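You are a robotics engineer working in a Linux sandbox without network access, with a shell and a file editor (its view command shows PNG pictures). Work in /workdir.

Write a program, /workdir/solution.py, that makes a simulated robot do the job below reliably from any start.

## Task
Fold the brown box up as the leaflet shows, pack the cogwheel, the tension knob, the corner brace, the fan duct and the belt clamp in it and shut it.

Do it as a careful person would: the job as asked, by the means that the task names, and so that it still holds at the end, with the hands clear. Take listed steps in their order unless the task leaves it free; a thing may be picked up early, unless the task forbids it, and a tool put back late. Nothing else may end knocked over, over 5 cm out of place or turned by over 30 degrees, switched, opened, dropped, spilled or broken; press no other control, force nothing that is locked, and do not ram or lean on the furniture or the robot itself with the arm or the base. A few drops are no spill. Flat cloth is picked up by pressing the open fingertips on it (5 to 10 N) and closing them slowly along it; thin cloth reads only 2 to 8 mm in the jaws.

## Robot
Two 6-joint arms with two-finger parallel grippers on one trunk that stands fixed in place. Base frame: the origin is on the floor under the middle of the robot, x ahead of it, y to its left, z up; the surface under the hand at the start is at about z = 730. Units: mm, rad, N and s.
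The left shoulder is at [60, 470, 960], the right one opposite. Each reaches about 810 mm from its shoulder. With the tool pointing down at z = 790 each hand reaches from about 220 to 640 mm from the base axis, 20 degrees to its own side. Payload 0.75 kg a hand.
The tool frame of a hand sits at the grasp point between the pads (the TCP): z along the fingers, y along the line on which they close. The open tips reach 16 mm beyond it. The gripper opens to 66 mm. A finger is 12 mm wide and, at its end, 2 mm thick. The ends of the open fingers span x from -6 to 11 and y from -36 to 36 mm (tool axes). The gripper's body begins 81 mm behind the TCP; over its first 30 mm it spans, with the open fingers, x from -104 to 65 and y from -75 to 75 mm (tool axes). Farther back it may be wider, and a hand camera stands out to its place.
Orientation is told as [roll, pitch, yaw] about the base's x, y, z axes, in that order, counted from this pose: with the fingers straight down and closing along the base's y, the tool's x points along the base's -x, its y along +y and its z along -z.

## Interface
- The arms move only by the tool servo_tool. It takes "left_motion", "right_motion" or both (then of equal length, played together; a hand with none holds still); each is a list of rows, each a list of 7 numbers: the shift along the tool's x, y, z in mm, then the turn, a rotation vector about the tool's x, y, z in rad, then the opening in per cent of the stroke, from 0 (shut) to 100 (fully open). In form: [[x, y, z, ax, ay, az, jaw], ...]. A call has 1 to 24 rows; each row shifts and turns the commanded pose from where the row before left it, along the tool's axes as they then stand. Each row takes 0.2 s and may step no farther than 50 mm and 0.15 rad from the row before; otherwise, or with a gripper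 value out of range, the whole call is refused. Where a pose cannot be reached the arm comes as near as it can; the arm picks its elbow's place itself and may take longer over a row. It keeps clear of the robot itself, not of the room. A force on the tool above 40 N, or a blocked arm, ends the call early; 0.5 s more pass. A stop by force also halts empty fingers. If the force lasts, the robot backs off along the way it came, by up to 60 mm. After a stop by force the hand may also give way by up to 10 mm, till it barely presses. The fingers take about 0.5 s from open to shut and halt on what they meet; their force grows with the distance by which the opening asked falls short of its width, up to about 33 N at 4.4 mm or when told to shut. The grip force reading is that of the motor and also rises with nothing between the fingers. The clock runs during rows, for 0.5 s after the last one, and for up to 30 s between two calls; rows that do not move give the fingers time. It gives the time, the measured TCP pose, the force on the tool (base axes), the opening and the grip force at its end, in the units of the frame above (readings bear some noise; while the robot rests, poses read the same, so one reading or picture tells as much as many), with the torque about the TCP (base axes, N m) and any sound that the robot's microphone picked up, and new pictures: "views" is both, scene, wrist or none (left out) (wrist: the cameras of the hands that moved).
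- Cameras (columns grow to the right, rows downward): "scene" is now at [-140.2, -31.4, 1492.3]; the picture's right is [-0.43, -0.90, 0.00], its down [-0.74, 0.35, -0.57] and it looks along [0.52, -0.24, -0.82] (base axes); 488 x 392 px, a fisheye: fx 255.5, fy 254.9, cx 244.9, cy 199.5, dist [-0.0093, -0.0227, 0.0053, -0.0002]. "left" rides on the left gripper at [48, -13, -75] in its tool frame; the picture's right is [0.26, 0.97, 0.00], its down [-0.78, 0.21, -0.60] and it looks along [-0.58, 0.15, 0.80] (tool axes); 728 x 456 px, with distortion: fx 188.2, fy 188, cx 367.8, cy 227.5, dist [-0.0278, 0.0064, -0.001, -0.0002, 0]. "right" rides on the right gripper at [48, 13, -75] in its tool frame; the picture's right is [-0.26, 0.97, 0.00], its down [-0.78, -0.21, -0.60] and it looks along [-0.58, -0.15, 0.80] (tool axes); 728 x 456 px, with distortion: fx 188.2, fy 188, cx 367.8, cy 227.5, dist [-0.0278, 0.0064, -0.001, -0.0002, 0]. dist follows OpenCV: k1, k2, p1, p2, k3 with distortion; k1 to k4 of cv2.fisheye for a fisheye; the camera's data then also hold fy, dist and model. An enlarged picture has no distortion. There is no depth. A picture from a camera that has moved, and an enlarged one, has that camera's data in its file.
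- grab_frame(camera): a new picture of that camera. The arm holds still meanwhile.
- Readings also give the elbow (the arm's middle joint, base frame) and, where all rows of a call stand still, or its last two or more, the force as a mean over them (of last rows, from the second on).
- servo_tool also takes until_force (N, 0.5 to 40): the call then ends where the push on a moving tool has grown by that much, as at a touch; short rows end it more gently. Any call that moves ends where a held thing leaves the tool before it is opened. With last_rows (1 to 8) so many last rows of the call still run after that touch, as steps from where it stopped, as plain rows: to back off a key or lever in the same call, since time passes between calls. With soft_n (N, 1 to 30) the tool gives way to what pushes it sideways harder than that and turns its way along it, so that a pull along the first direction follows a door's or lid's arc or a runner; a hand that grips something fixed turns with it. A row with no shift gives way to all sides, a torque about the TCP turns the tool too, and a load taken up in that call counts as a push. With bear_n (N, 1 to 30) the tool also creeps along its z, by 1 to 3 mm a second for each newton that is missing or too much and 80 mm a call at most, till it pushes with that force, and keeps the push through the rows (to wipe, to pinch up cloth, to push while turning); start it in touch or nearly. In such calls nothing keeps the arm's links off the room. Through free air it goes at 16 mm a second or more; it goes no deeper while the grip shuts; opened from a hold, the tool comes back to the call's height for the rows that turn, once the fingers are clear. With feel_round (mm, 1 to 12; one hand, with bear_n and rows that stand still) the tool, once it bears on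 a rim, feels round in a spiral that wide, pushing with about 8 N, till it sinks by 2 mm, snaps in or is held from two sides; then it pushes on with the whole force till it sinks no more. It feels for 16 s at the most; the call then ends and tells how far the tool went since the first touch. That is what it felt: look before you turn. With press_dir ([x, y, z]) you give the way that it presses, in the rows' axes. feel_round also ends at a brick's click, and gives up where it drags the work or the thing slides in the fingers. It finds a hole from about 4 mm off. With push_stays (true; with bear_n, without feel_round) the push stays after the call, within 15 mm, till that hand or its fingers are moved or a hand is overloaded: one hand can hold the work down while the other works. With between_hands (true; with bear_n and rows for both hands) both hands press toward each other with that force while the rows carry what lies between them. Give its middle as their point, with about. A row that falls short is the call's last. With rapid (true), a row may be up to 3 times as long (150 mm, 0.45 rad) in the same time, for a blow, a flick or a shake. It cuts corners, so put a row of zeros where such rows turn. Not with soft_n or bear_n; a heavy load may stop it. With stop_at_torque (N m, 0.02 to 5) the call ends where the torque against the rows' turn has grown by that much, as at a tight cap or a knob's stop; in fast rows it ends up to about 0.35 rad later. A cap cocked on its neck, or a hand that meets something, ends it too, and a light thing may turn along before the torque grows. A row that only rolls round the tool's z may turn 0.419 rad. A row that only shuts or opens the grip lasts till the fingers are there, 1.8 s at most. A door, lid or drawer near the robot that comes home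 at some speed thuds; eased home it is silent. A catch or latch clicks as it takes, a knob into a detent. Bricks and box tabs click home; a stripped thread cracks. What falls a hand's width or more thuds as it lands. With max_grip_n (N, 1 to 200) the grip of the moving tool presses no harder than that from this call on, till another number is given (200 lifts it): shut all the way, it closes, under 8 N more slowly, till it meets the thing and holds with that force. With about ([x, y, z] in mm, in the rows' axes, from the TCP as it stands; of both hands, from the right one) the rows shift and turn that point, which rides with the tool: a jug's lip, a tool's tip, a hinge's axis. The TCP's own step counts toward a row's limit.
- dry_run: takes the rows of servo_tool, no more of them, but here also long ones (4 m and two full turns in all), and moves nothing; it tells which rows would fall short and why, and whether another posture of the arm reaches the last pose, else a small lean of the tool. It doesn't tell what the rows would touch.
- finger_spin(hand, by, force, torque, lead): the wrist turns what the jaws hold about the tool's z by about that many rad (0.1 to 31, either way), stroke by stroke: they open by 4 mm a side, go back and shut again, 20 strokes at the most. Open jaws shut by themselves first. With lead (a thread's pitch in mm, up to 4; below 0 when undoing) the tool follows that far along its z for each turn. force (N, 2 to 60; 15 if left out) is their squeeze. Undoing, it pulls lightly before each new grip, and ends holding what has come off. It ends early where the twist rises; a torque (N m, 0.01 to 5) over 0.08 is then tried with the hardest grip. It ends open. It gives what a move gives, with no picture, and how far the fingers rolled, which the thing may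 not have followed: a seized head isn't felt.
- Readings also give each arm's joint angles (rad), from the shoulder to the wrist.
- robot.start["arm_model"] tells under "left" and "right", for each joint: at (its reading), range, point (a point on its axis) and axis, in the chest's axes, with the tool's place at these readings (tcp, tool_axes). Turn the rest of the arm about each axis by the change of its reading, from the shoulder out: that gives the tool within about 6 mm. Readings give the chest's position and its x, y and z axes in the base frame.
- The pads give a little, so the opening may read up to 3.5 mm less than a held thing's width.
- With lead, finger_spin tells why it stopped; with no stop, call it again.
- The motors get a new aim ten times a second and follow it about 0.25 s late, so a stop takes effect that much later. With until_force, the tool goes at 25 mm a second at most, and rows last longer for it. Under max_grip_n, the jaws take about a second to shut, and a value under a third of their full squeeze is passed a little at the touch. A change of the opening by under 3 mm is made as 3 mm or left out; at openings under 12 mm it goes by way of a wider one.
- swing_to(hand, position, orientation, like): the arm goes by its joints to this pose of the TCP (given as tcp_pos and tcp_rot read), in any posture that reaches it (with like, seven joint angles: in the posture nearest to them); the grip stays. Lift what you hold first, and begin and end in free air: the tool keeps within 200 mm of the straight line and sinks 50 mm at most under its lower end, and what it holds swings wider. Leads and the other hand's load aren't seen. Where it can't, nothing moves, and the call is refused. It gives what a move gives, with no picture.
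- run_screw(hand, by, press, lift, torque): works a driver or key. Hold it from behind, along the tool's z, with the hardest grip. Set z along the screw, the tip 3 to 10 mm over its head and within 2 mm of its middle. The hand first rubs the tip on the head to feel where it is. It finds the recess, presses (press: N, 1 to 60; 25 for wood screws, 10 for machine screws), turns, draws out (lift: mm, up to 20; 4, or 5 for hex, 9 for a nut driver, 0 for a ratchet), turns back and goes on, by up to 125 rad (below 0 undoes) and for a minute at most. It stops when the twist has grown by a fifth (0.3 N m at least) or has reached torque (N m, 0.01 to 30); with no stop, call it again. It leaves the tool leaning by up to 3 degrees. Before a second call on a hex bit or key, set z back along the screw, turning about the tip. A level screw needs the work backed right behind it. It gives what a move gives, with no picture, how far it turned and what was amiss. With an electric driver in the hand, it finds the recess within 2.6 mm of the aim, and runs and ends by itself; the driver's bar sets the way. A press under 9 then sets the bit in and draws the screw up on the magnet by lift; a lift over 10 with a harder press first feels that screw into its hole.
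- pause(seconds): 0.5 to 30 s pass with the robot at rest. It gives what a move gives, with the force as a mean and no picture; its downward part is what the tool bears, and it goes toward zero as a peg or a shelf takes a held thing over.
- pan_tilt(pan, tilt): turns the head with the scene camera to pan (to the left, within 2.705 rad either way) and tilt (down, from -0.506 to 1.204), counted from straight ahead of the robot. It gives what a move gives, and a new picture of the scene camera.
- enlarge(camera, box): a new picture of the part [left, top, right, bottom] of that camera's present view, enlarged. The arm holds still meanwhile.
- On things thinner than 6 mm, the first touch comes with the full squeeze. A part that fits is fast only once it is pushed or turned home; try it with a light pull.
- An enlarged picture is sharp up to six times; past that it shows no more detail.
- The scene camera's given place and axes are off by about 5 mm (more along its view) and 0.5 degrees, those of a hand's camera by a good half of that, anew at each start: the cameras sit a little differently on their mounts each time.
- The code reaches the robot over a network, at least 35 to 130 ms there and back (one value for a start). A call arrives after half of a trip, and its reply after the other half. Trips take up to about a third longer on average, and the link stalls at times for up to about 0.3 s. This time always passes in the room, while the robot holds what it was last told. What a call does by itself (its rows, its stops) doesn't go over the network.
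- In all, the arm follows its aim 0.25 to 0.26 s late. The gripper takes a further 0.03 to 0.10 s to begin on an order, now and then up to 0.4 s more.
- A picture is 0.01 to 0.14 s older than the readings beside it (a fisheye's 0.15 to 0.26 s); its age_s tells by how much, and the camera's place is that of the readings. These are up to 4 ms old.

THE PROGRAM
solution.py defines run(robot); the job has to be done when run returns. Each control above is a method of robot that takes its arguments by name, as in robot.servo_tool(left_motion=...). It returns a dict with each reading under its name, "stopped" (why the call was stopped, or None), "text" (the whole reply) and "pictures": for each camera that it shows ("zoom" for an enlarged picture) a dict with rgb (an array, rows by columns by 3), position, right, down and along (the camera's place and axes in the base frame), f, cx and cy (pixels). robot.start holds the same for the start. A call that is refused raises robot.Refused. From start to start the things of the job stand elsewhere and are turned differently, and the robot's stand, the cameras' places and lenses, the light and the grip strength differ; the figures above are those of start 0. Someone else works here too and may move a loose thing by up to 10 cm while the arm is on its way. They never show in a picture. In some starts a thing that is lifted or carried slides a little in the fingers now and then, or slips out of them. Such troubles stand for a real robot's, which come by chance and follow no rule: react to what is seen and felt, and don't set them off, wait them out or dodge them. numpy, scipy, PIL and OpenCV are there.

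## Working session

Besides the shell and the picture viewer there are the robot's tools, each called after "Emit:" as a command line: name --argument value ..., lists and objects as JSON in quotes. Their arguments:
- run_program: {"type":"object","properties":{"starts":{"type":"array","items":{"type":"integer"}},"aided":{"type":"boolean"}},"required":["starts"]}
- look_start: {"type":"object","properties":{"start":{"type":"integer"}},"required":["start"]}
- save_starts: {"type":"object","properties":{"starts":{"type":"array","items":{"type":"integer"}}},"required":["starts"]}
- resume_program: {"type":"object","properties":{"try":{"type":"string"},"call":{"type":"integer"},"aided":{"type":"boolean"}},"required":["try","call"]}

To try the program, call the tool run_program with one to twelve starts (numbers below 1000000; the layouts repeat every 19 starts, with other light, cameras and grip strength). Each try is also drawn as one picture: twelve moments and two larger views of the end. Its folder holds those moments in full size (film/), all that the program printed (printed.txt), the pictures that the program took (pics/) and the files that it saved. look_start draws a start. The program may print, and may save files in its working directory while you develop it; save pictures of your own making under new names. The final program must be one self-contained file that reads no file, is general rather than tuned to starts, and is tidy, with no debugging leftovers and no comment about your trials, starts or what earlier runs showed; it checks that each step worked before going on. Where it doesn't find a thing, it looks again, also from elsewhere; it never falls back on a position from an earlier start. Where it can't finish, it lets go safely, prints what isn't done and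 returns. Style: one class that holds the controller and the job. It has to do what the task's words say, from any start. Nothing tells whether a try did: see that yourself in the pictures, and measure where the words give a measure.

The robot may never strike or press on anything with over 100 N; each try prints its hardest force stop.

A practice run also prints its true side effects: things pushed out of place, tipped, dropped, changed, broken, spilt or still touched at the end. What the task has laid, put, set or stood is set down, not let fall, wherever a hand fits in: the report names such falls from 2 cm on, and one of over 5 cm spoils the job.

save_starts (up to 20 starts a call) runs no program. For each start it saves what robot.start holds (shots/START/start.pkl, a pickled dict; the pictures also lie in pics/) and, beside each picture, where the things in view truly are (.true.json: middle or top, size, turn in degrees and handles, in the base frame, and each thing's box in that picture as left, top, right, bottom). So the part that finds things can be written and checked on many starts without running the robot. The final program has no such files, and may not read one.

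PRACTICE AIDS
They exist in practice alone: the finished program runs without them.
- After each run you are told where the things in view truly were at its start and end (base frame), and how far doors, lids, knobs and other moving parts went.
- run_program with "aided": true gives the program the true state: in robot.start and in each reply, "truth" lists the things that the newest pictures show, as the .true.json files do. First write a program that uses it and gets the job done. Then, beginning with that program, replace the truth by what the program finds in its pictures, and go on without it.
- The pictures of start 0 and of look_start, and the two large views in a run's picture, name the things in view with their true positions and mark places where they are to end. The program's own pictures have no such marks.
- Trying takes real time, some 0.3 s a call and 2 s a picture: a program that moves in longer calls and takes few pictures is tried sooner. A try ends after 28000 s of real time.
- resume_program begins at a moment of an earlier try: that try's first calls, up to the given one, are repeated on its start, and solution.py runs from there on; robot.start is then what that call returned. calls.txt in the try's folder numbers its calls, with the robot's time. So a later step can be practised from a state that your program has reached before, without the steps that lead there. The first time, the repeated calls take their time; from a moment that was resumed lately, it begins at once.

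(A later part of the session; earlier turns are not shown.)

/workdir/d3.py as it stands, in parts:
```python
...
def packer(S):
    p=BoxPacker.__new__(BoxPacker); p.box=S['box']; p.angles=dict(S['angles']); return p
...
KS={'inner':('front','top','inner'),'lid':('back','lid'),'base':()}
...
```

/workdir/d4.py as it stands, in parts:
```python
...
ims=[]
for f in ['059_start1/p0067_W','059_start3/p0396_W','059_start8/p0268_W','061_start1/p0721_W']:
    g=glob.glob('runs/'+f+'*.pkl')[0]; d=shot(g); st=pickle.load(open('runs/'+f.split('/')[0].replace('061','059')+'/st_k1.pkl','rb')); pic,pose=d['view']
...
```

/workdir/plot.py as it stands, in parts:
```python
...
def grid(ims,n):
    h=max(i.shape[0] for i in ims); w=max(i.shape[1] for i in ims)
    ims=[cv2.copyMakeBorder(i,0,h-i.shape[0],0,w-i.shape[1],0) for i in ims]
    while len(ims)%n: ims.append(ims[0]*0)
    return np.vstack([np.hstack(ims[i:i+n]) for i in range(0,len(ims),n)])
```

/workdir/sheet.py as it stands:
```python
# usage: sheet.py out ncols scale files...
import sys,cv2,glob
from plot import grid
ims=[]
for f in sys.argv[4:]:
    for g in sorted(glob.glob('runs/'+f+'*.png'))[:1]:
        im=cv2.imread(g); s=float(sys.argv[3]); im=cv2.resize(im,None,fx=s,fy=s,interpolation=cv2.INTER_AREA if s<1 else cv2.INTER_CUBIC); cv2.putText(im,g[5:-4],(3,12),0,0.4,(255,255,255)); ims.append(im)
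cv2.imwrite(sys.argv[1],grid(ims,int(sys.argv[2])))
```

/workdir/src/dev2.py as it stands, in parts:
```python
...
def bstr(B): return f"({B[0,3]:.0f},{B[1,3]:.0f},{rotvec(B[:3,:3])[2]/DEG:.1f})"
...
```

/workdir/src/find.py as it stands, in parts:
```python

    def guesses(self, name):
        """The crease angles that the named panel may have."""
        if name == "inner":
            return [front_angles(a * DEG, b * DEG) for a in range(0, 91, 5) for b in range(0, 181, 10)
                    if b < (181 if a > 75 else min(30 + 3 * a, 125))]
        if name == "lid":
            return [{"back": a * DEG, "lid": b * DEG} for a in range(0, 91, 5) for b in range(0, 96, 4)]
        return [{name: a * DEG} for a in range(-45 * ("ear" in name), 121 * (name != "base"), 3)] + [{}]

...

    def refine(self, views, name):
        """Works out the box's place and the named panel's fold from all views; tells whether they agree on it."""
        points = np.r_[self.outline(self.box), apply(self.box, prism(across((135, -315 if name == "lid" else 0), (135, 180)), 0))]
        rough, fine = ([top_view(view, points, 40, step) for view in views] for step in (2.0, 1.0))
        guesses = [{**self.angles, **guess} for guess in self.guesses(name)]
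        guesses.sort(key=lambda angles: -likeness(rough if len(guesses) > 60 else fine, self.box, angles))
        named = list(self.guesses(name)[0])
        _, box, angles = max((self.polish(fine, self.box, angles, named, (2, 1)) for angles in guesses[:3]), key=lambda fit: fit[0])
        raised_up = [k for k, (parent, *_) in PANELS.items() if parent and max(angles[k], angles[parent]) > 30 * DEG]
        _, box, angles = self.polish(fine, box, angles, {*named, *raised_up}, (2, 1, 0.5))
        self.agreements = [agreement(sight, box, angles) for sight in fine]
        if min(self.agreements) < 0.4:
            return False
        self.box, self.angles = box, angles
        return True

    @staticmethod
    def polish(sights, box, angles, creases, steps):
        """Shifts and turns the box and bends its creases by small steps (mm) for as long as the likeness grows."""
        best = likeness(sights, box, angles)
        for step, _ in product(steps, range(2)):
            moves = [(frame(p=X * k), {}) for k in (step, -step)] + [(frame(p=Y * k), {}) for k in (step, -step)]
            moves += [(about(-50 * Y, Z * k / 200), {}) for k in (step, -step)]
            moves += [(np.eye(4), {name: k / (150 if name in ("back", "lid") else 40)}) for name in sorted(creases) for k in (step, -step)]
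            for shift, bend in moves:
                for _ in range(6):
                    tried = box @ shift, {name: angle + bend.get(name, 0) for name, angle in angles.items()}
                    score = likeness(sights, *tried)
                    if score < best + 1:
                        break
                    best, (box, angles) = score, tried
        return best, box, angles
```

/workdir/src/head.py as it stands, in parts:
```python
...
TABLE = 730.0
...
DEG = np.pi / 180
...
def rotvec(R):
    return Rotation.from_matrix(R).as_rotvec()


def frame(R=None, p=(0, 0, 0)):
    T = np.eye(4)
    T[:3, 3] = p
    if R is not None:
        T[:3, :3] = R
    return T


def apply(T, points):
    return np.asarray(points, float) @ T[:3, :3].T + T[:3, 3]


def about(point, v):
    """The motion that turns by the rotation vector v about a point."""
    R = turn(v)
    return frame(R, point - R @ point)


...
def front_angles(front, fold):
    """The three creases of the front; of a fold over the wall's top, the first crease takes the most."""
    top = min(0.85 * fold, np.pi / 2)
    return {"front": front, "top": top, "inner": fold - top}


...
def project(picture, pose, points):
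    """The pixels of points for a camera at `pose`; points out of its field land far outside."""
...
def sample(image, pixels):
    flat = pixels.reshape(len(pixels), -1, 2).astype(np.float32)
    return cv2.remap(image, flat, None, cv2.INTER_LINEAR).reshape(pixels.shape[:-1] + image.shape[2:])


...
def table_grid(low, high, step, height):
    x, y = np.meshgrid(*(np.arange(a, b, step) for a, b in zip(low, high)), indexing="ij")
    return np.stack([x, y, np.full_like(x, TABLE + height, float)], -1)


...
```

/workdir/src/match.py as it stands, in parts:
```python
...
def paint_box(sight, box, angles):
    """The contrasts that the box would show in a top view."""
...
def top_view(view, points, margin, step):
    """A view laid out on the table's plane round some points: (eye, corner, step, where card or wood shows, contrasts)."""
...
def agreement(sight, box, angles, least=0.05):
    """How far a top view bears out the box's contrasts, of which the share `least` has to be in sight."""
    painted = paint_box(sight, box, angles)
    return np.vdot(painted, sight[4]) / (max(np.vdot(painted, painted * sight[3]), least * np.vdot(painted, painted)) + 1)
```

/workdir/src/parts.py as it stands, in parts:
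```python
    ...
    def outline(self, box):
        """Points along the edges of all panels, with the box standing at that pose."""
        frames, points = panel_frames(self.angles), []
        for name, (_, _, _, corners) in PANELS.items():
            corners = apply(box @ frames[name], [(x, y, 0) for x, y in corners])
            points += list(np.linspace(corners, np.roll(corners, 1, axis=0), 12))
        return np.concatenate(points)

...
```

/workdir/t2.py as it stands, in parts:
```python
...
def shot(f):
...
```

Emit:
run_program --starts '[19,21,23,24]' --aided true

```text
start 19: the program ran to its end; ended at 436 s after 192 calls; force stops 1, the hardest at 40 N; side effects: none; picture: runs/062_start19/film.png
truly, at the start (base frame, mm): brown box middle [358.0, -155.0, 731.0], turned 151.0 degrees; cogwheel middle [254.0, 258.0, 738.0], turned 2.0 degrees; brown box inside top [357.0, -156.0, 733.0], turned 151.0 degrees; tension knob middle [465.0, 136.0, 738.0], turned -57.0 degrees; corner brace middle [232.0, 28.0, 739.0], turned 146.0 degrees; fan duct middle [393.0, 99.0, 738.0], turned 47.0 degrees; belt clamp middle [322.0, 87.0, 738.0], turned 38.0 degrees; brown box front wall middle [409.0, -64.0, 731.0], turned to -0.0 degrees (shut 90.0, open 0.0); brown box right side middle [263.0, -101.0, 731.0], turned to -0.0 degrees (shut 90.0, open 0.0); brown box right front ear middle [316.0, -8.0, 731.0], turned to -0.0 degrees (shut 90.0, open 0.0); brown box wall top middle [422.0, -41.0, 731.0], turned to -0.0 degrees (shut 90.0, open 0.0); brown box inner wall middle [434.0, -19.0, 731.0], turned to -0.0 degrees (shut 90.0, open 0.0); bed spacer middle [340.0, 325.0, 738.0], turned -90.0 degrees; brown box back wall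 middle [307.0, -246.0, 731.0], turned to -0.0 degrees (shut 90.0, open 0.0); top bearing middle [275.0, 310.0, 735.0], turned -90.0 degrees; brown box left side middle [453.0, -208.0, 731.0], turned to 0.0 degrees (shut 90.0, open 0.0)
truly, at the end (base frame, mm): brown box middle [346.0, -172.0, 732.0], turned -174.0 degrees; cogwheel middle [254.0, 258.0, 738.0], turned 2.0 degrees; brown box inside top [346.0, -174.0, 733.0], turned -174.0 degrees; tension knob middle [465.0, 136.0, 738.0], turned -57.0 degrees; corner brace middle [323.0, 179.0, 739.0], turned 120.0 degrees; fan duct middle [393.0, 99.0, 738.0], turned 47.0 degrees; belt clamp middle [322.0, 87.0, 738.0], turned 38.0 degrees; bed arm middle [432.0, 374.0, 744.0], turned -88.0 degrees; brown box lid middle [367.0, -375.0, 731.0], turned to 0.0 degrees (shut 90.0, open 0.0); brown box right lid wing middle [268.0, -387.0, 732.0], turned to 0.2 degrees (shut 90.0, open 0.0); brown box lid flap middle [376.0, -469.0, 731.0], turned to -0.0 degrees (shut 90.0, open 0.0); brown box right back ear middle [257.0, -286.0, 749.0], turned to 0.5 degrees (shut 90.0, open 0.0); brown box back wall middle [357.0, -276.0, 732.0], turned to -0.0 degrees (shut 90.0, open 0.0); brown box left lid wing middle [466.0, -367.0, 732.0], turned to 0.8 degrees (shut 90.0, open 0.0); brown box left back ear middle [455.0, -265.0, 750.0], turned to -1.1 degrees (shut 90.0, open 0.0); bed plate middle [265.0, 395.0, 734.0], turned -94.0 degrees
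truly, parts that move: brown box front wall turns from 90 (shut) to 0 (open) degrees: -0 at the start, -0 to 0.2 on the way, 0.1 at the end; brown box right side turns from 90 (shut) to 0 (open) degrees: -0 at the start, -0 to 92.7 on the way, 52.6 at the end; brown box right front ear turns from 90 (shut) to 0 (open) degrees: -0 at the start, -0 to 0.1 on the way, -0 at the end; brown box wall top turns from 90 (shut) to 0 (open) degrees: -0 at the start, -0 to -0 on the way, -0 at the end; brown box inner wall turns from 90 (shut) to 0 (open) degrees: -0 at the start, -0 to -0 on the way, -0 at the end; brown box back wall turns from 90 (shut) to 0 (open) degrees: -0 at the start, -0.1 to 1.5 on the way, -0 at the end; brown box left side turns from 90 (shut) to 0 (open) degrees: 0 at the start, 0 to 139 on the way, 56.5 at the end; brown box left lid wing turns from 90 (shut) to 0 (open) degrees: 0 at the start, 0 to 0.8 on the way, 0.8 at the end

start 21: the program ran to its end; ended at 539 s after 230 calls; force stops 0; side effects: none; picture: runs/062_start21/film.png
truly, at the start (base frame, mm): brown box middle [350.0, -135.0, 731.0], turned -155.0 degrees; cogwheel middle [547.0, 28.0, 738.0], turned 64.0 degrees; brown box inside top [351.0, -136.0, 733.0], turned -155.0 degrees; tension knob middle [432.0, 163.0, 738.0], turned -47.0 degrees; corner brace middle [400.0, 86.0, 739.0], turned 57.0 degrees; fan duct middle [528.0, -46.0, 738.0], turned -59.0 degrees; belt clamp middle [266.0, 102.0, 738.0], turned 69.0 degrees; brown box back wall middle [394.0, -229.0, 731.0], turned to -0.0 degrees (shut 90.0, open 0.0); brown box left side middle [449.0, -88.0, 731.0], turned to 0.0 degrees (shut 90.0, open 0.0); brown box left back ear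 middle [493.0, -182.0, 731.0], turned to 0.0 degrees (shut 90.0, open 0.0); brown box right side middle [251.0, -181.0, 731.0], turned to 0.0 degrees (shut 90.0, open 0.0); brown box right back ear middle [295.0, -275.0, 731.0], turned to 0.0 degrees (shut 90.0, open 0.0); top bearing middle [325.0, 260.0, 735.0], turned -90.0 degrees; hand knob middle [265.0, 260.0, 739.0], turned -90.0 degrees; brown box front wall middle [306.0, -40.0, 731.0], turned to -0.0 degrees (shut 90.0, open 0.0); brown box lid middle [436.0, -319.0, 731.0], turned to -0.0 degrees (shut 90.0, open 0.0)
truly, at the end (base frame, mm): brown box middle [355.0, -184.0, 732.0], turned -180.0 degrees; brown box inside top [355.0, -185.0, 733.0], turned -180.0 degrees; tension knob middle [432.0, 163.0, 738.0], turned -47.0 degrees; corner brace middle [400.0, 86.0, 739.0], turned 57.0 degrees; fan duct middle [337.0, 180.0, 738.0], turned 31.0 degrees; belt clamp middle [266.0, 102.0, 738.0], turned 69.0 degrees; brown box right front ear middle [264.0, -77.0, 754.0], turned to -5.0 degrees (shut 90.0, open 0.0); brown box wall top middle [355.0, -53.0, 732.0], turned to -0.0 degrees (shut 90.0, open 0.0); brown box front wall middle [355.0, -79.0, 732.0], turned to 0.2 degrees (shut 90.0, open 0.0); brown box inner wall middle [355.0, -28.0, 732.0], turned to -0.0 degrees (shut 90.0, open 0.0); brown box left front ear middle [460.0, -84.0, 754.0], turned to -40.8 degrees (shut 90.0, open 0.0); brown box right side middle [266.0, -184.0, 754.0], turned to 85.6 degrees (shut 90.0, open 0.0); brown box left side middle [441.0, -183.0, 754.0], turned to 89.8 degrees (shut 90.0, open 0.0); brown box right back ear middle [264.0, -287.0, 754.0], turned to -5.5 degrees (shut 90.0, open 0.0); brown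 box back wall middle [355.0, -288.0, 732.0], turned to -0.0 degrees (shut 90.0, open 0.0); brown box left back ear middle [458.0, -281.0, 754.0], turned to -41.4 degrees (shut 90.0, open 0.0)
truly, parts that move: brown box back wall turns from 90 (shut) to 0 (open) degrees: -0 at the start, -0.6 to 0.4 on the way, -0 at the end; brown box left side turns from 90 (shut) to 0 (open) degrees: 0 at the start, 0 to 161.7 on the way, 89.8 at the end; brown box left back ear turns from 90 (shut) to 0 (open) degrees: 0 at the start, -76.3 to 0 on the way, -41.4 at the end; brown box right side turns from 90 (shut) to 0 (open) degrees: 0 at the start, 0 to 144.2 on the way, 85.6 at the end; brown box right back ear turns from 90 (shut) to 0 (open) degrees: 0 at the start, -18 to 0.4 on the way, -5.5 at the end; brown box front wall turns from 90 (shut) to 0 (open) degrees: -0 at the start, -0 to 0.4 on the way, 0.2 at the end; brown box lid turns from 90 (shut) to 0 (open) degrees: -0 at the start, -0 to 0.1 on the way, -0 at the end; brown box right lid wing turns from 90 (shut) to 0 (open) degrees: 0 at the start, 0 to 0.1 on the way, 0.1 at the end

start 23: the program ran to its end; ended at 283 s after 120 calls; force stops 0; side effects: none; picture: runs/062_start23/film.png
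truly, at the start (base frame, mm): brown box middle [350.0, -141.0, 731.0], turned 165.0 degrees; cogwheel middle [459.0, 105.0, 738.0], turned 20.0 degrees; brown box inside top [350.0, -142.0, 733.0], turned 165.0 degrees; tension knob middle [385.0, 124.0, 738.0], turned 110.0 degrees; corner brace middle [350.0, 237.0, 739.0], turned -96.0 degrees; fan duct middle [529.0, 185.0, 738.0], turned -88.0 degrees; belt clamp middle [307.0, 127.0, 738.0], turned -105.0 degrees; brown box front wall middle [377.0, -40.0, 731.0], turned to -0.0 degrees (shut 90.0, open 0.0); brown box right side middle [245.0, -113.0, 731.0], turned to -0.0 degrees (shut 90.0, open 0.0); brown box wall top middle [384.0, -15.0, 731.0], turned to -0.0 degrees (shut 90.0, open 0.0); bed spacer middle [390.0, 325.0, 738.0], turned -90.0 degrees; brown box right front ear middle [272.0, -10.0, 731.0], turned to -0.0 degrees (shut 90.0, open 0.0); brown box inner wall middle [390.0, 10.0, 731.0], turned to -0.0 degrees (shut 90.0, open 0.0); brown box left side middle [456.0, -169.0, 731.0], turned to 0.0 degrees (shut 90.0, open 0.0); top bearing middle [325.0, 310.0, 735.0], turned -90.0 degrees; brown box back wall middle [324.0, -242.0, 731.0], turned to -0.0 degrees (shut 90.0, open 0.0)
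truly, at the end (base frame, mm): brown box middle [296.0, -140.0, 732.0], turned 166.0 degrees; cogwheel middle [459.0, 105.0, 738.0], turned 20.0 degrees; brown box inside top [296.0, -142.0, 733.0], turned 166.0 degrees; tension knob middle [385.0, 124.0, 738.0], turned 110.0 degrees; corner brace middle [350.0, 237.0, 739.0], turned -96.0 degrees; fan duct middle [529.0, 185.0, 738.0], turned -88.0 degrees; belt clamp middle [307.0, 127.0, 738.0], turned -105.0 degrees; brown box left lid wing middle [343.0, -364.0, 732.0], turned to 0.1 degrees (shut 90.0, open 0.0); hand knob middle [265.0, 310.0, 739.0], turned -90.0 degrees; bed arm middle [482.0, 374.0, 744.0], turned -88.0 degrees; brown box left back ear middle [358.0, -262.0, 754.0], turned to -1.2 degrees (shut 90.0, open 0.0); brown box lid middle [247.0, -337.0, 732.0], turned to -0.0 degrees (shut 90.0, open 0.0); brown box lid flap middle [224.0, -429.0, 732.0], turned to 0.0 degrees (shut 90.0, open 0.0); bed plate middle [315.0, 395.0, 734.0], turned -94.0 degrees; brown box inner wall middle [334.0, 11.0, 732.0], turned to 0.0 degrees (shut 90.0, open 0.0); brown box back wall middle [271.0, -241.0, 732.0], turned to 0.0 degrees (shut 90.0, open 0.0)
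truly, parts that move: brown box front wall turns from 90 (shut) to 0 (open) degrees: -0 at the start, -0 to 0.3 on the way, 0.1 at the end; brown box right side turns from 90 (shut) to 0 (open) degrees: -0 at the start, -0 to -0 on the way, 0 at the end; brown box wall top turns from 90 (shut) to 0 (open) degrees: -0 at the start, -0 to -0 on the way, -0 at the end; brown box right front ear turns from 90 (shut) to 0 (open) degrees: -0 at the start, -0 to -0 on the way, -0 at the end; brown box inner wall turns from 90 (shut) to 0 (open) degrees: -0 at the start, -0 to -0 on the way, 0 at the end; brown box left side turns from 90 (shut) to 0 (open) degrees: 0 at the start, 0 to 139.4 on the way, 82.9 at the end; brown box back wall turns from 90 (shut) to 0 (open) degrees: -0 at the start, -0.2 to 1 on the way, 0 at the end; brown box lid flap turns from 90 (shut) to 0 (open) degrees: 0 at the start, 0 to 0 on the way, 0 at the end

start 24: the program ran to its end; ended at 301 s after 120 calls; force stops 0; side effects: none; picture: runs/062_start24/film.png
truly, at the start (base frame, mm): brown box middle [335.0, -94.0, 731.0], turned 172.0 degrees; cogwheel middle [511.0, 274.0, 738.0], turned -123.0 degrees; brown box inside top [335.0, -95.0, 733.0], turned 172.0 degrees; tension knob middle [527.0, 43.0, 738.0], turned 127.0 degrees; corner brace middle [401.0, 141.0, 739.0], turned -25.0 degrees; fan duct middle [302.0, 245.0, 738.0], turned 179.0 degrees; belt clamp middle [587.0, 135.0, 738.0], turned -148.0 degrees; bed arm middle [482.0, 424.0, 744.0], turned -88.0 degrees; bed spacer middle [390.0, 375.0, 738.0], turned -90.0 degrees; bed spacer middle [390.0, 425.0, 738.0], turned -90.0 degrees; bed spacer middle [390.0, 475.0, 738.0], turned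 -90.0 degrees; top bearing middle [325.0, 360.0, 735.0], turned -90.0 degrees; bed plate middle [315.0, 445.0, 734.0], turned -94.0 degrees; lift leaflet middle [689.0, 540.0, 863.0], turned -90.0 degrees; hand knob middle [265.0, 360.0, 739.0], turned -90.0 degrees; brown box right side middle [227.0, -77.0, 731.0], turned to -0.0 degrees (shut 90.0, open 0.0)
truly, at the end (base frame, mm): brown box middle [292.0, -96.0, 732.0], turned 174.0 degrees; cogwheel middle [511.0, 274.0, 738.0], turned -123.0 degrees; brown box inside top [292.0, -98.0, 733.0], turned 174.0 degrees; tension knob middle [527.0, 43.0, 738.0], turned 127.0 degrees; corner brace middle [401.0, 141.0, 739.0], turned -25.0 degrees; fan duct middle [302.0, 245.0, 738.0], turned 179.0 degrees; belt clamp middle [587.0, 135.0, 738.0], turned -148.0 degrees; brown box lid flap middle [261.0, -393.0, 732.0], turned to 0.0 degrees (shut 90.0, open 0.0); brown box left front ear middle [396.0, -1.0, 754.0], turned to -13.7 degrees (shut 90.0, open 0.0); brown box inner wall middle [308.0, 58.0, 732.0], turned to 0.0 degrees (shut 90.0, open 0.0); brown box left lid wing middle [369.0, -312.0, 732.0], turned to 0.0 degrees (shut 90.0, open 0.0); brown box lid middle [271.0, -299.0, 731.0], turned to -0.0 degrees (shut 90.0, open 0.0); hand knob middle [265.0, 360.0, 739.0], turned -90.0 degrees; brown box wall top middle [305.0, 33.0, 732.0], turned to -0.0 degrees (shut 90.0, open 0.0); stepper driver middle [335.0, -585.0, 742.0], turned -81.0 degrees; brown box left back ear middle [374.0, -208.0, 754.0], turned to -14.1 degrees (shut 90.0, open 0.0)
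truly, parts that move: brown box right side turns from 90 (shut) to 0 (open) degrees: -0 at the start, -0 to -0 on the way, 0 at the end; brown box lid flap turns from 90 (shut) to 0 (open) degrees: 0 at the start, 0 to 0 on the way, 0 at the end; brown box lid turns from 90 (shut) to 0 (open) degrees: -0 at the start, -0.1 to 0.2 on the way, -0 at the end; brown box left lid wing turns from 90 (shut) to 0 (open) degrees: 0 at the start, 0 to 0 on the way, 0 at the end; brown box front wall turns from 90 (shut) to 0 (open) degrees: -0 at the start, -0 to 0.3 on the way, 0.1 at the end; brown box wall top turns from 90 (shut) to 0 (open) degrees: -0 at the start, -0 to -0 on the way, -0 at the end; brown box left side turns from 90 (shut) to 0 (open) degrees: 0 at the start, 0 to 148.8 on the way, 88.6 at the end; brown box back wall turns from 90 (shut) to 0 (open) degrees: -0 at the start, -0.4 to 0.6 on the way, 0 at the end
```

```bash
cd /workdir; ./lg 062
```

```text
##### 062_start19 
== 0 finding the box (call 0) off [-1.5 -0.7] (356,-156,-29.2)
== 1 clearing the box's way (call 23)
== 2 the far side (call 24) (357,-156,-29.2) [4]true[0] > 27 lever side+ (352,-154,-29.5) [14] > 43 lever side+ (343,-150,-29.5) [23]true[27] > 59 lever side+ (329,-145,-28.7) [40]true[45] > 75 stand_up side+ ?? locate 87 q 0.78 moved 4 (327,-149,-28.2) (327,-150,-28.2) [83]
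== 3 the near side (call 89) > 92 carry corner brace left tilt 10 w 40 from (233,26,144.0) to [328.9 164.6 751.8]
corner brace:  (229,27,146.0) (array([230.5,  27.3]), 146.0, 0) > 106 shift (387,-162,-0.1) [4]true[0] > 115 lever side- (398,-161,-1.4) [19] > 131 lever side- !! 139 (right hand):  40 N STOP lever self.move(hand, [(T, max(gap - 12, 0), press) for T, gap in > 145 shift (392,-162,-0.1) [27] > 154 lever side- ?? locate 168 q 0.79 moved 36 (428,-166,-1.3) > 169 shift ?? locate 176 q 0.56 moved 30 (362,-172,6.0) ?? locate 178 q 0.38 moved 51 (341,-174,6.9) ?? locate 180 q 0.34 moved 15 (377,-170,6.9) ?? locate 183 q 0.45 moved 14 (378,-170,9.9) ?? locate 185 q 0.53 moved 30 (362,-172,6.0) ?? locate 187 q 0.39 moved 51 (341,-174,6.9) ?? locate 189 q 0.35 moved 16 (376,-170,7.7) ?? locate 192 q 0.47 moved 15 (378,-170,10.0) FAILED Unfinished('the box is not to be seen') ['raise_flap:self.bring_to(spot, name)', 'bring_to:view = self.glance(name)', 'glance:raise Unfinished("the box is not to be seen")']
##### 062_start21 
== 0 finding the box (call 0) off [6.7 0.5] (357,-135,24.9)
== 1 clearing the box's way (call 23) > 24 carry fan duct left tilt 40 w 40 from (536,-46,-56.0) to [331.1 174.9 751.1]
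fan duct:  (535,-45,-60.0) (array([534.7, -45.5]), -59.0, 0)
== 2 the far side (call 36) (357,-135,24.8) [4]true[0] > 40 lever side+ (341,-142,24.2) [11]true[15] > 58 lever side+ (330,-149,24.1) [27] > 76 lever side+ (312,-159,25.8) [46]true[50] > 94 stand_up side+ ?? locate 106 q 0.79 moved 6 (306,-162,25.8) (307,-162,25.7) [81] q [0.9800000190734863,0.5] > 109 stand_up side+ ?? locate 123 q 0.66 moved 4 (304,-164,26.5) ?? locate 125 q 0.56 moved 13 (297,-170,28.5) (308,-163,26.1) [95]
== 3 the near side (call 130) > 134 shift (387,-160,-0.1) [-1] > 143 lever side- ?? locate 157 q 0.82 moved 11 (398,-161,-2.1) (394,-161,-1.0) [18] > 159 lever side- ?? locate 173 q 0.76 moved 12 (406,-161,-3.0) > 174 shift ?? locate 181 q 0.79 moved 7 (397,-162,-2.0) (389,-160,-0.6) [30]true[34] > 183 stand_up side- ?? locate 196 q 0.73 moved 3 (387,-163,-1.7) (387,-162,-1.9) [84]
== 4 the front ears (call 198) > 201 shift (361,-184,-0.3) [-41] > 210 turn_ear front ear+ STOP turn_ear style = self.easiest(hand, path) the right arm does not reach (362,-184,-0.3) [-40] > 214 turn_ear front ear+ STOP turn_ear style = self.easiest(hand, path) the right arm does not reach (362,-184,-0.3) [-40] > 218 turn_ear front ear+ STOP turn_ear style = self.easiest(hand, path) the right arm does not reach (362,-184,-0.3) [-40] > 222 turn_ear front ear+ STOP turn_ear style = self.easiest(hand, path) the right arm does not reach (361,-184,-0.3) [-40] > 226 turn_ear front ear+ STOP turn_ear style = self.easiest(hand, path) the right arm does not reach (362,-184,-0.3) [-40] > 230 turn_ear front ear+ STOP turn_ear style = self.easiest(hand, path) the right arm does not reach FAILED Unfinished('the front ear+ panel is not folded') ['told:try: f()', '<lambda>:("the front ears", lambda: [self.fold_ear("front e',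 'fold_ear:raise Unfinished(f"the {name} panel is not folded"']
##### 062_start23 
== 0 finding the box (call 0) off [1.  0.3] (351,-141,-14.6)
== 1 clearing the box's way (call 23)
== 2 the far side (call 24) (352,-142,-14.6) [5]true[0] > 27 lever side+ (343,-140,-14.3) [11]true[15] > 43 lever side+ (335,-138,-14.6) [25]true[29] > 59 lever side+ (320,-136,-13.3) [48]true[52] > 75 stand_up side+ ?? locate 87 q 0.67 moved 4 (318,-140,-13.3) ?? locate 89 q 0.73 moved 24 (296,-134,-13.7) (299,-138,-13.4) [57]true[83] err(-17,-1,0.6) q [0.6499999761581421,0.5899999737739563] > 92 stand_up side+ ?? locate 104 q 0.62 moved 4 (296,-139,-13.9) ?? locate 106 q 0.63 moved 19 (280,-138,-14.6) ?? locate 108 q 0.60 moved 19 (280,-134,-14.6) ?? locate 111 q 0.23 moved 36 (312,-104,4.6) ?? locate 113 q 0.42 moved 3 (298,-140,-14.3) ?? locate 115 q 0.59 moved 18 (282,-132,-15.4) ?? locate 117 q 0.59 moved 4 (298,-142,-14.6) ?? locate 120 q 0.22 moved 20 (316,-126,15.0) FAILED Unfinished('the box is not to be seen') ['raise_flap:self.look(name)', 'look:if self.examine(self.glance(name), name):', 'glance:raise Unfinished("the box is not to be seen")']
##### 062_start24 
== 0 finding the box (call 0) off [1.  4.6] (336,-89,-7.9)
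== 1 clearing the box's way (call 23)
== 2 the far side (call 24) (336,-89,-7.9) [4]true[0] > 27 lever side+ (329,-90,-7.6) [12]true[16] > 43 lever side+ (318,-89,-7.3) [24]true[28] > 59 lever side+ (298,-89,-5.6) [48]true[52] > 75 stand_up side+ ?? locate 89 q 0.75 moved 5 (295,-93,-5.6) (295,-92,-5.4) [62]true[89] > 91 stand_up side+ ?? locate 104 q 0.67 moved 1 (294,-92,-5.4) ?? locate 106 q 0.49 moved 67 (274,-156,-1.4) ?? locate 108 q 0.53 moved 23 (273,-85,-7.9) ?? locate 111 q 0.26 moved 26 (315,-109,12.6) ?? locate 113 q 0.45 moved 1 (296,-92,-5.4) ?? locate 115 q 0.50 moved 60 (274,-149,-1.4) ?? locate 117 q 0.54 moved 23 (273,-85,-7.9) ?? locate 120 q 0.26 moved 26 (314,-110,12.6) FAILED Unfinished('the box is not to be seen') ['raise_flap:self.look(name)', 'look:if self.examine(self.glance(name), name):', 'glance:raise Unfinished("the box is not to be seen")']
```

```bash
cd /workdir && ls runs/062_start24 | tr '\n' ' '; python3 sheet.py v/a.png 3 0.6 062_start24/p0089_S 062_start24/p0091_W 062_start23/p0089_S 062_start19/p0176_S 062_start19/p0178_S 062_start21/p0123_S
```

```text
calls.txt film film.png log.txt p0023_S_base.pkl p0023_S_base.png p0024_V.pkl p0024_V.png p0025_S_side+.pkl p0025_S_side+.png p0027_W_side+.pkl p0027_W_side+.png p0041_S_side+.pkl p0041_S_side+.png p0043_W_side+.pkl p0043_W_side+.png p0057_S_side+.pkl p0057_S_side+.png p0059_W_side+.pkl p0059_W_side+.png p0073_S_side+.pkl p0073_S_side+.png p0075_W_side+.pkl p0075_W_side+.png p0089_S_side+.pkl p0089_S_side+.png p0091_W_side+.pkl p0091_W_side+.png p0104_S_side+.pkl p0104_S_side+.png p0106_S_side+.pkl p0106_S_side+.png p0108_S_side+.pkl p0108_S_side+.png p0111_S_side+.pkl p0111_S_side+.png p0113_S_side+.pkl p0113_S_side+.png p0115_S_side+.pkl p0115_S_side+.png p0117_S_side+.pkl p0117_S_side+.png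 p0120_S_side+.pkl p0120_S_side+.png pics printed.txt solution.py st_27.pkl st_43.pkl st_59.pkl st_75.pkl st_91.pkl st_k0.pkl st_k1.pkl st_k2.pkl 
```

View /workdir/v/a.png

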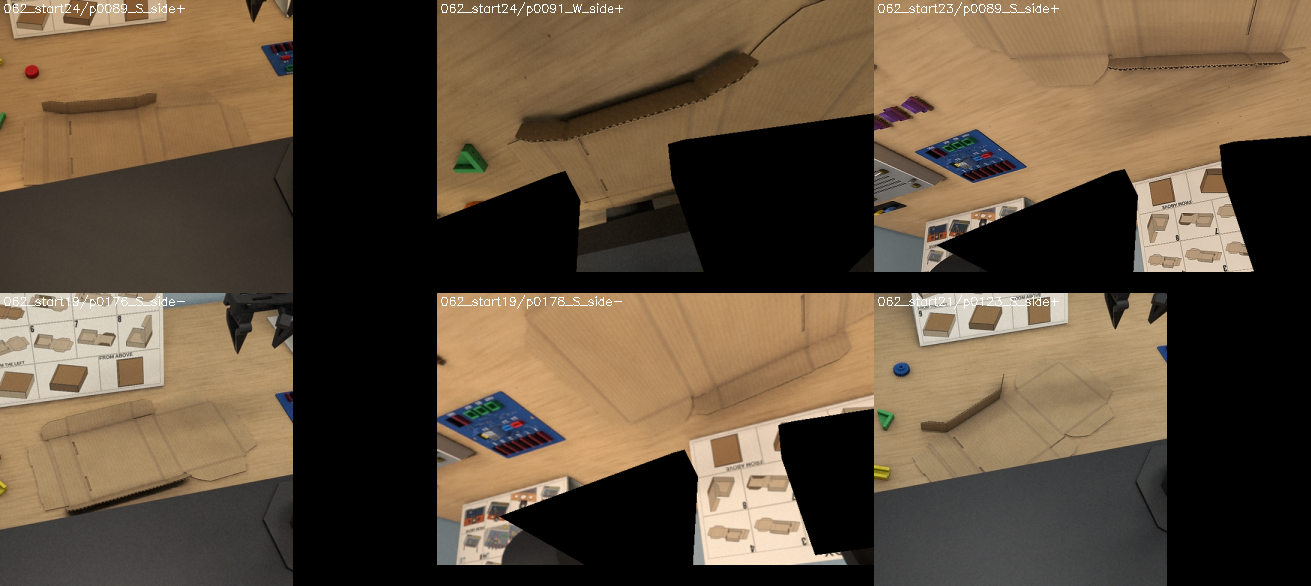

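```bash
cd /workdir
python3 - <<'E'
s=open('src/find.py').read()
a=s.index('    def guesses'); b=s.index('    def refine')
s=s[:a]+'''    @staticmethod
    def guesses(name, step):
        """The crease angles that the named panel may have, about `step` degrees apart."""
        if name == "inner":
            return [front_angles(a * DEG, b * DEG) for a in range(0, 91, step) for b in range(0, 181, 3 * step)
                    if b < (181 if a > 75 else min(30 + 3 * a, 125))]
        if name == "lid":
            return [{"back": a * DEG, "lid": b * DEG} for a in range(0, 91, step) for b in range(0, 96, step) if b < 20 + 2 * a]
        return [{name: a * DEG} for a in range(-45 * ("ear" in name), 121, step)] if name != "base" else [{}]

    def locate(self, view, name, reach, most):
        """How well a view agrees with the box, its rough pose and its folds, if it has moved and turned so far at most."""
        sight, cells = top_view(view, self.outline(self.box), reach + 20, 2.0), reach // 2
        ground = cv2.copyMakeBorder(np.dstack([sight[4], -0.3 * sight[3]]), *[cells] * 4, cv2.BORDER_CONSTANT)

        def slid(yaw, angles):
            box = about(apply(self.box, -50 * Y), Z * yaw) @ self.box
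            painted = paint_box(sight, box, angles)
            match = cv2.matchTemplate(ground, np.dstack([painted, painted ** 2]), cv2.TM_CCORR)
            shift = (np.array(np.unravel_index(match.argmax(), match.shape)) - cells) * sight[2]
            return match.max(), frame(p=(*shift, 0)) @ box, angles

        guesses = [{**self.angles, **guess} for guess in [{}] + self.guesses(name, 15 if name not in ("inner", "lid") else 30)]
        fits = [slid(yaw * DEG, angles) for yaw in np.arange(-most, most + 1, 2.5) for angles in guesses]
        fits.sort(key=lambda fit: -fit[0])
        _, box, angles = max((self.polish([sight], box, angles, self.guesses(name, 90)[0], (3, 1.5)) for _, box, angles in fits[:3]),
                             key=lambda fit: fit[0])
        return agreement(sight, box, angles, 0.5), box, angles

'''+s[b:]
s=s.replace("for guess in self.guesses(name)]\n        guesses.sort","for guess in [{}] + self.guesses(name, 3 if name not in (\"inner\", \"lid\") else 5)]\n        guesses.sort").replace("list(self.guesses(name)[0])","list(self.guesses(name, 90)[0])")
open('src/find.py','w').write(s)
E
cat > d10.py <<'E'
from d3 import *
from multiprocessing import Pool
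def one(f):
    S=shot(f); p=packer(S); n=S['name']; t=time.process_time(); q,B,A=p.locate(S['view'],n,50,7.5); E=np.linalg.inv(S['tbox'])@B; ks=KS.get(n,(n,))
    return dict(id=S['id'],n=n,q=q,E=E,est=[round(A[k]/DEG) for k in ks],true=[round(S['tang'][k]/DEG) for k in ks],t=time.process_time()-t,cam='S' if S['view'][1][2,3]>1400 else 'W',fresh='brown box' in S['fresh'],moved=bstr(np.linalg.inv(S['box'])@S['tbox']))
if __name__=='__main__':
    F=[f for p in sys.argv[2].split(',') for f in sorted(glob.glob(f'runs/{p}/p0*_S_*.pkl'))][::int(sys.argv[1])]
    with Pool(2) as p: R=p.map(one,F,2)
    print(len(R),'t',np.mean([r['t'] for r in R]),'q',np.percentile([r['q'] for r in R if r['cam']=='S'],[0,5,25,50])*100)
    for r in R:
        if r['q']<.85 or np.linalg.norm(r['E'][:2,3])>4 or abs(rotvec(r['E'][:3,:3])[2])>1.5*DEG: print(r['id'],r['cam'],r['n'],f"q {r['q']:.2f}",bstr(r['E']),r['est'],r['true'],'' if r['fresh'] else 'stale','moved',r['moved'])
E
time python3 d10.py 1 '062*'
```

```text
72 t 0.6018906865972227 q [ 62.8  70.5  83.9 105.5]
062/19/0176 S side- q 0.77 (-2.4,-1.3,0.6) [49] [53]  moved (-45.5,-10.7,6.0)
062/19/0178 W side- q 0.38 (-5.4,-3.1,1.5) [27] [53]  moved (-45.5,-10.7,6.0)
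062/19/0180 W side- q 0.46 (-6.7,-1.2,1.5) [90] [53]  moved (-45.5,-10.7,6.0)
062/19/0183 W side- q 0.45 (33.7,-1.1,4.1) [27] [53]  moved (-45.5,-10.7,6.0)
062/19/0185 S side- q 0.75 (0.1,-1.1,0.3) [45] [53]  moved (-45.5,-10.7,6.0)
062/19/0187 W side- q 0.39 (-5.4,-3.1,1.5) [27] [53]  moved (-45.5,-10.7,6.0)
062/19/0189 W side- q 0.35 (31.0,-0.9,1.5) [6] [53]  moved (-45.5,-10.7,6.0)
062/19/0192 W side- q 0.39 (33.1,-1.6,2.8) [27] [53]  moved (-45.5,-10.7,6.0)
062/21/0023 S base q 1.16 (6.3,-2.4,-0.1) [] []  moved (-6.3,2.4,0.1)
062/21/0055 S side+ q 0.79 (-0.4,-0.1,-0.6) [118] [15]  moved (-17.1,-0.5,0.2)
062/21/0073 S side+ q 0.83 (-0.3,-0.5,-0.2) [120] [30]  moved (-12.7,-0.0,-0.2)
062/21/0125 W side+ q 0.76 (-2.5,-1.6,0.5) [92] [95]  moved (-1.8,-1.1,0.3)
062/21/0133 S side- q 0.81 (-1.9,1.0,0.1) [75] [0]  moved (-1.7,0.8,-0.1)
062/23/0041 S side+ q 0.76 (1.6,-1.1,0.4) [126] [15]  moved (-9.2,0.9,-0.4)
062/23/0057 S side+ q 0.68 (-0.3,-0.3,1.1) [122] [29]  moved (-6.8,0.2,-0.7)
062/23/0073 S side+ q 0.71 (-1.4,0.2,-0.1) [120] [52]  moved (-15.5,-0.3,0.6)
062/23/0106 W side+ q 1.14 (-3.1,-2.8,0.6) [75] [83]  moved (-1.8,-2.5,-0.6)
062/23/0111 W side+ q 0.18 (28.5,-10.2,8.9) [90] [83]  moved (-1.8,-2.5,-0.6)
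062/23/0113 S side+ q 0.74 (0.8,-0.9,0.6) [86] [83]  moved (-1.8,-2.5,-0.6)
062/23/0120 W side+ q 0.17 (22.2,-6.0,5.6) [92] [83]  moved (-1.8,-2.5,-0.6)
062/24/0023 S base q 1.05 (0.4,4.7,0.1) [] []  moved (-0.4,-4.7,-0.1)
062/24/0041 S side+ q 0.70 (-0.0,0.5,0.1) [124] [16]  moved (-5.9,-1.3,-0.1)
062/24/0057 S side+ q 0.63 (-0.7,-0.5,0.4) [120] [28]  moved (-11.1,-1.1,-0.4)
062/24/0073 S side+ q 0.71 (0.0,-1.0,1.2) [120] [52]  moved (-19.8,-3.3,1.3)
062/24/0106 W side+ q 0.64 (5.4,19.1,0.6) [90] [89]  moved (-1.7,0.4,-0.6)
062/24/0108 W side+ q 0.75 (1.7,1.1,0.6) [88] [89]  moved (-1.7,0.4,-0.6)
062/24/0111 W side+ q 0.23 (27.5,50.3,8.1) [109] [89]  moved (-1.7,0.4,-0.6)
062/24/0113 S side+ q 0.79 (0.5,-0.3,0.6) [90] [89]  moved (-1.7,0.4,-0.6)
062/24/0115 W side+ q 0.64 (-3.0,-5.5,2.6) [79] [89]  moved (-1.7,0.4,-0.6)
062/24/0117 W side+ q 0.74 (1.7,1.1,0.6) [88] [89]  moved (-1.7,0.4,-0.6)
062/24/0120 W side+ q 0.16 (18.1,-9.0,8.1) [94] [89]  moved (-1.7,0.4,-0.6)
real	0m22.559s
user	0m44.173s
sys	0m0.255s
```

```bash
cd /workdir && cat > d11.py <<'E'
from d3 import *
ims=[]
for f in sys.argv[1:]:
    f=glob.glob(f'runs/{f}*.pkl')[0]; S=shot(f); p=packer(S); B=S['tbox']; A={**S['angles'],**{k:S['tang'][k] for k in KS.get(S['name'],(S['name'],))}}
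    s=top_view(S['view'],p.outline(B),25,1.); M=paint_box(s,B,A)
    im=sample(S['view'][0]['rgb'],project(*S['view'],table_grid(s[1],s[1]+np.array(s[3].shape)-.5,1.,0)))[:,:,::-1].copy()
    g=lambda m:cv2.cvtColor(np.uint8(np.clip(128+160*m,0,255)),cv2.COLOR_GRAY2BGR)
    ims+=[np.ascontiguousarray(x[::-1,::-1]) for x in (im,g(s[4]),g(M*s[3]))]; print(f,agreement(s,B,A))
cv2.imwrite('v/a.png',cv2.resize(grid(ims,3),None,fx=.8,fy=.8,interpolation=cv2.INTER_AREA))
E
python3 d11.py 062_start24/p0057_S 062_start24/p0059_W 062_start19/p0176_S 062_start24/p0091_W
```

```text
runs/062_start24/p0057_S_side+.pkl 0.8934906
runs/062_start24/p0059_W_side+.pkl 0.7564702
runs/062_start19/p0176_S_side-.pkl 0.52129185
runs/062_start24/p0091_W_side+.pkl 0.35989246
```

View /workdir/v/a.png

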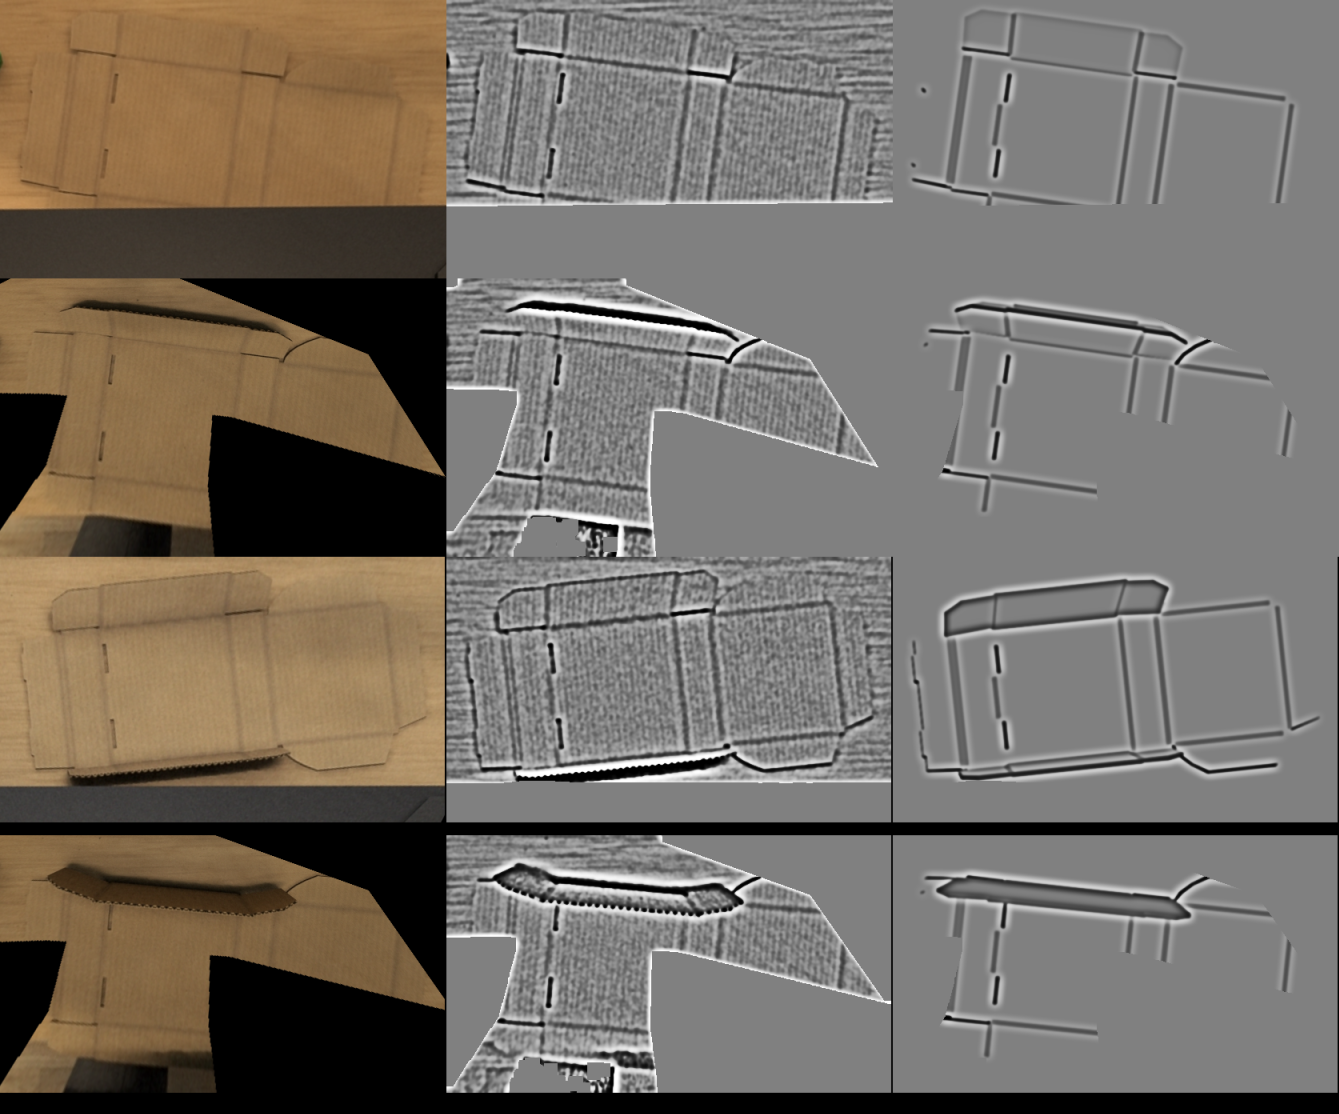

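```bash
cd /workdir && cat > d12.py <<'E'
from d3 import *
import matplotlib; matplotlib.use('Agg')
E
python3 -c "import matplotlib" 2>&1; cat > d12.py <<'E'
from d3 import *
ims=[]
for r in ('062_start19','062_start21','062_start23','062_start24','059_start3','059_start8'):
    F=sorted(glob.glob(f'runs/{r}/p0*_W_side+.pkl')); D=[shot(f) for f in F]
    for want in (15,28,50,88):
        S=min(D,key=lambda d:abs(d['tang']['side+']/DEG-want)); B=S['tbox']
        g=table_grid((40,-20),(160,150),.5,-TABLE); im=sample(S['view'][0]['rgb'],project(*S['view'],apply(B,g)))[::-1,::-1,::-1].copy()
        e=apply(np.linalg.inv(B),S['view'][1][:3,3])
        cv2.putText(im,f"{S['id']} {S['tang']['side+']/DEG:.0f} eye {e[0]:.0f},{e[2]:.0f}",(3,12),0,.45,(255,255,255),1); ims.append(im)
cv2.imwrite('v/a.png',grid(ims,4))
E
python3 d12.py
```

```text
Traceback (most recent call last):
  File "<string>", line 1, in <module>
    import matplotlib
ModuleNotFoundError: No module named 'matplotlib'
```

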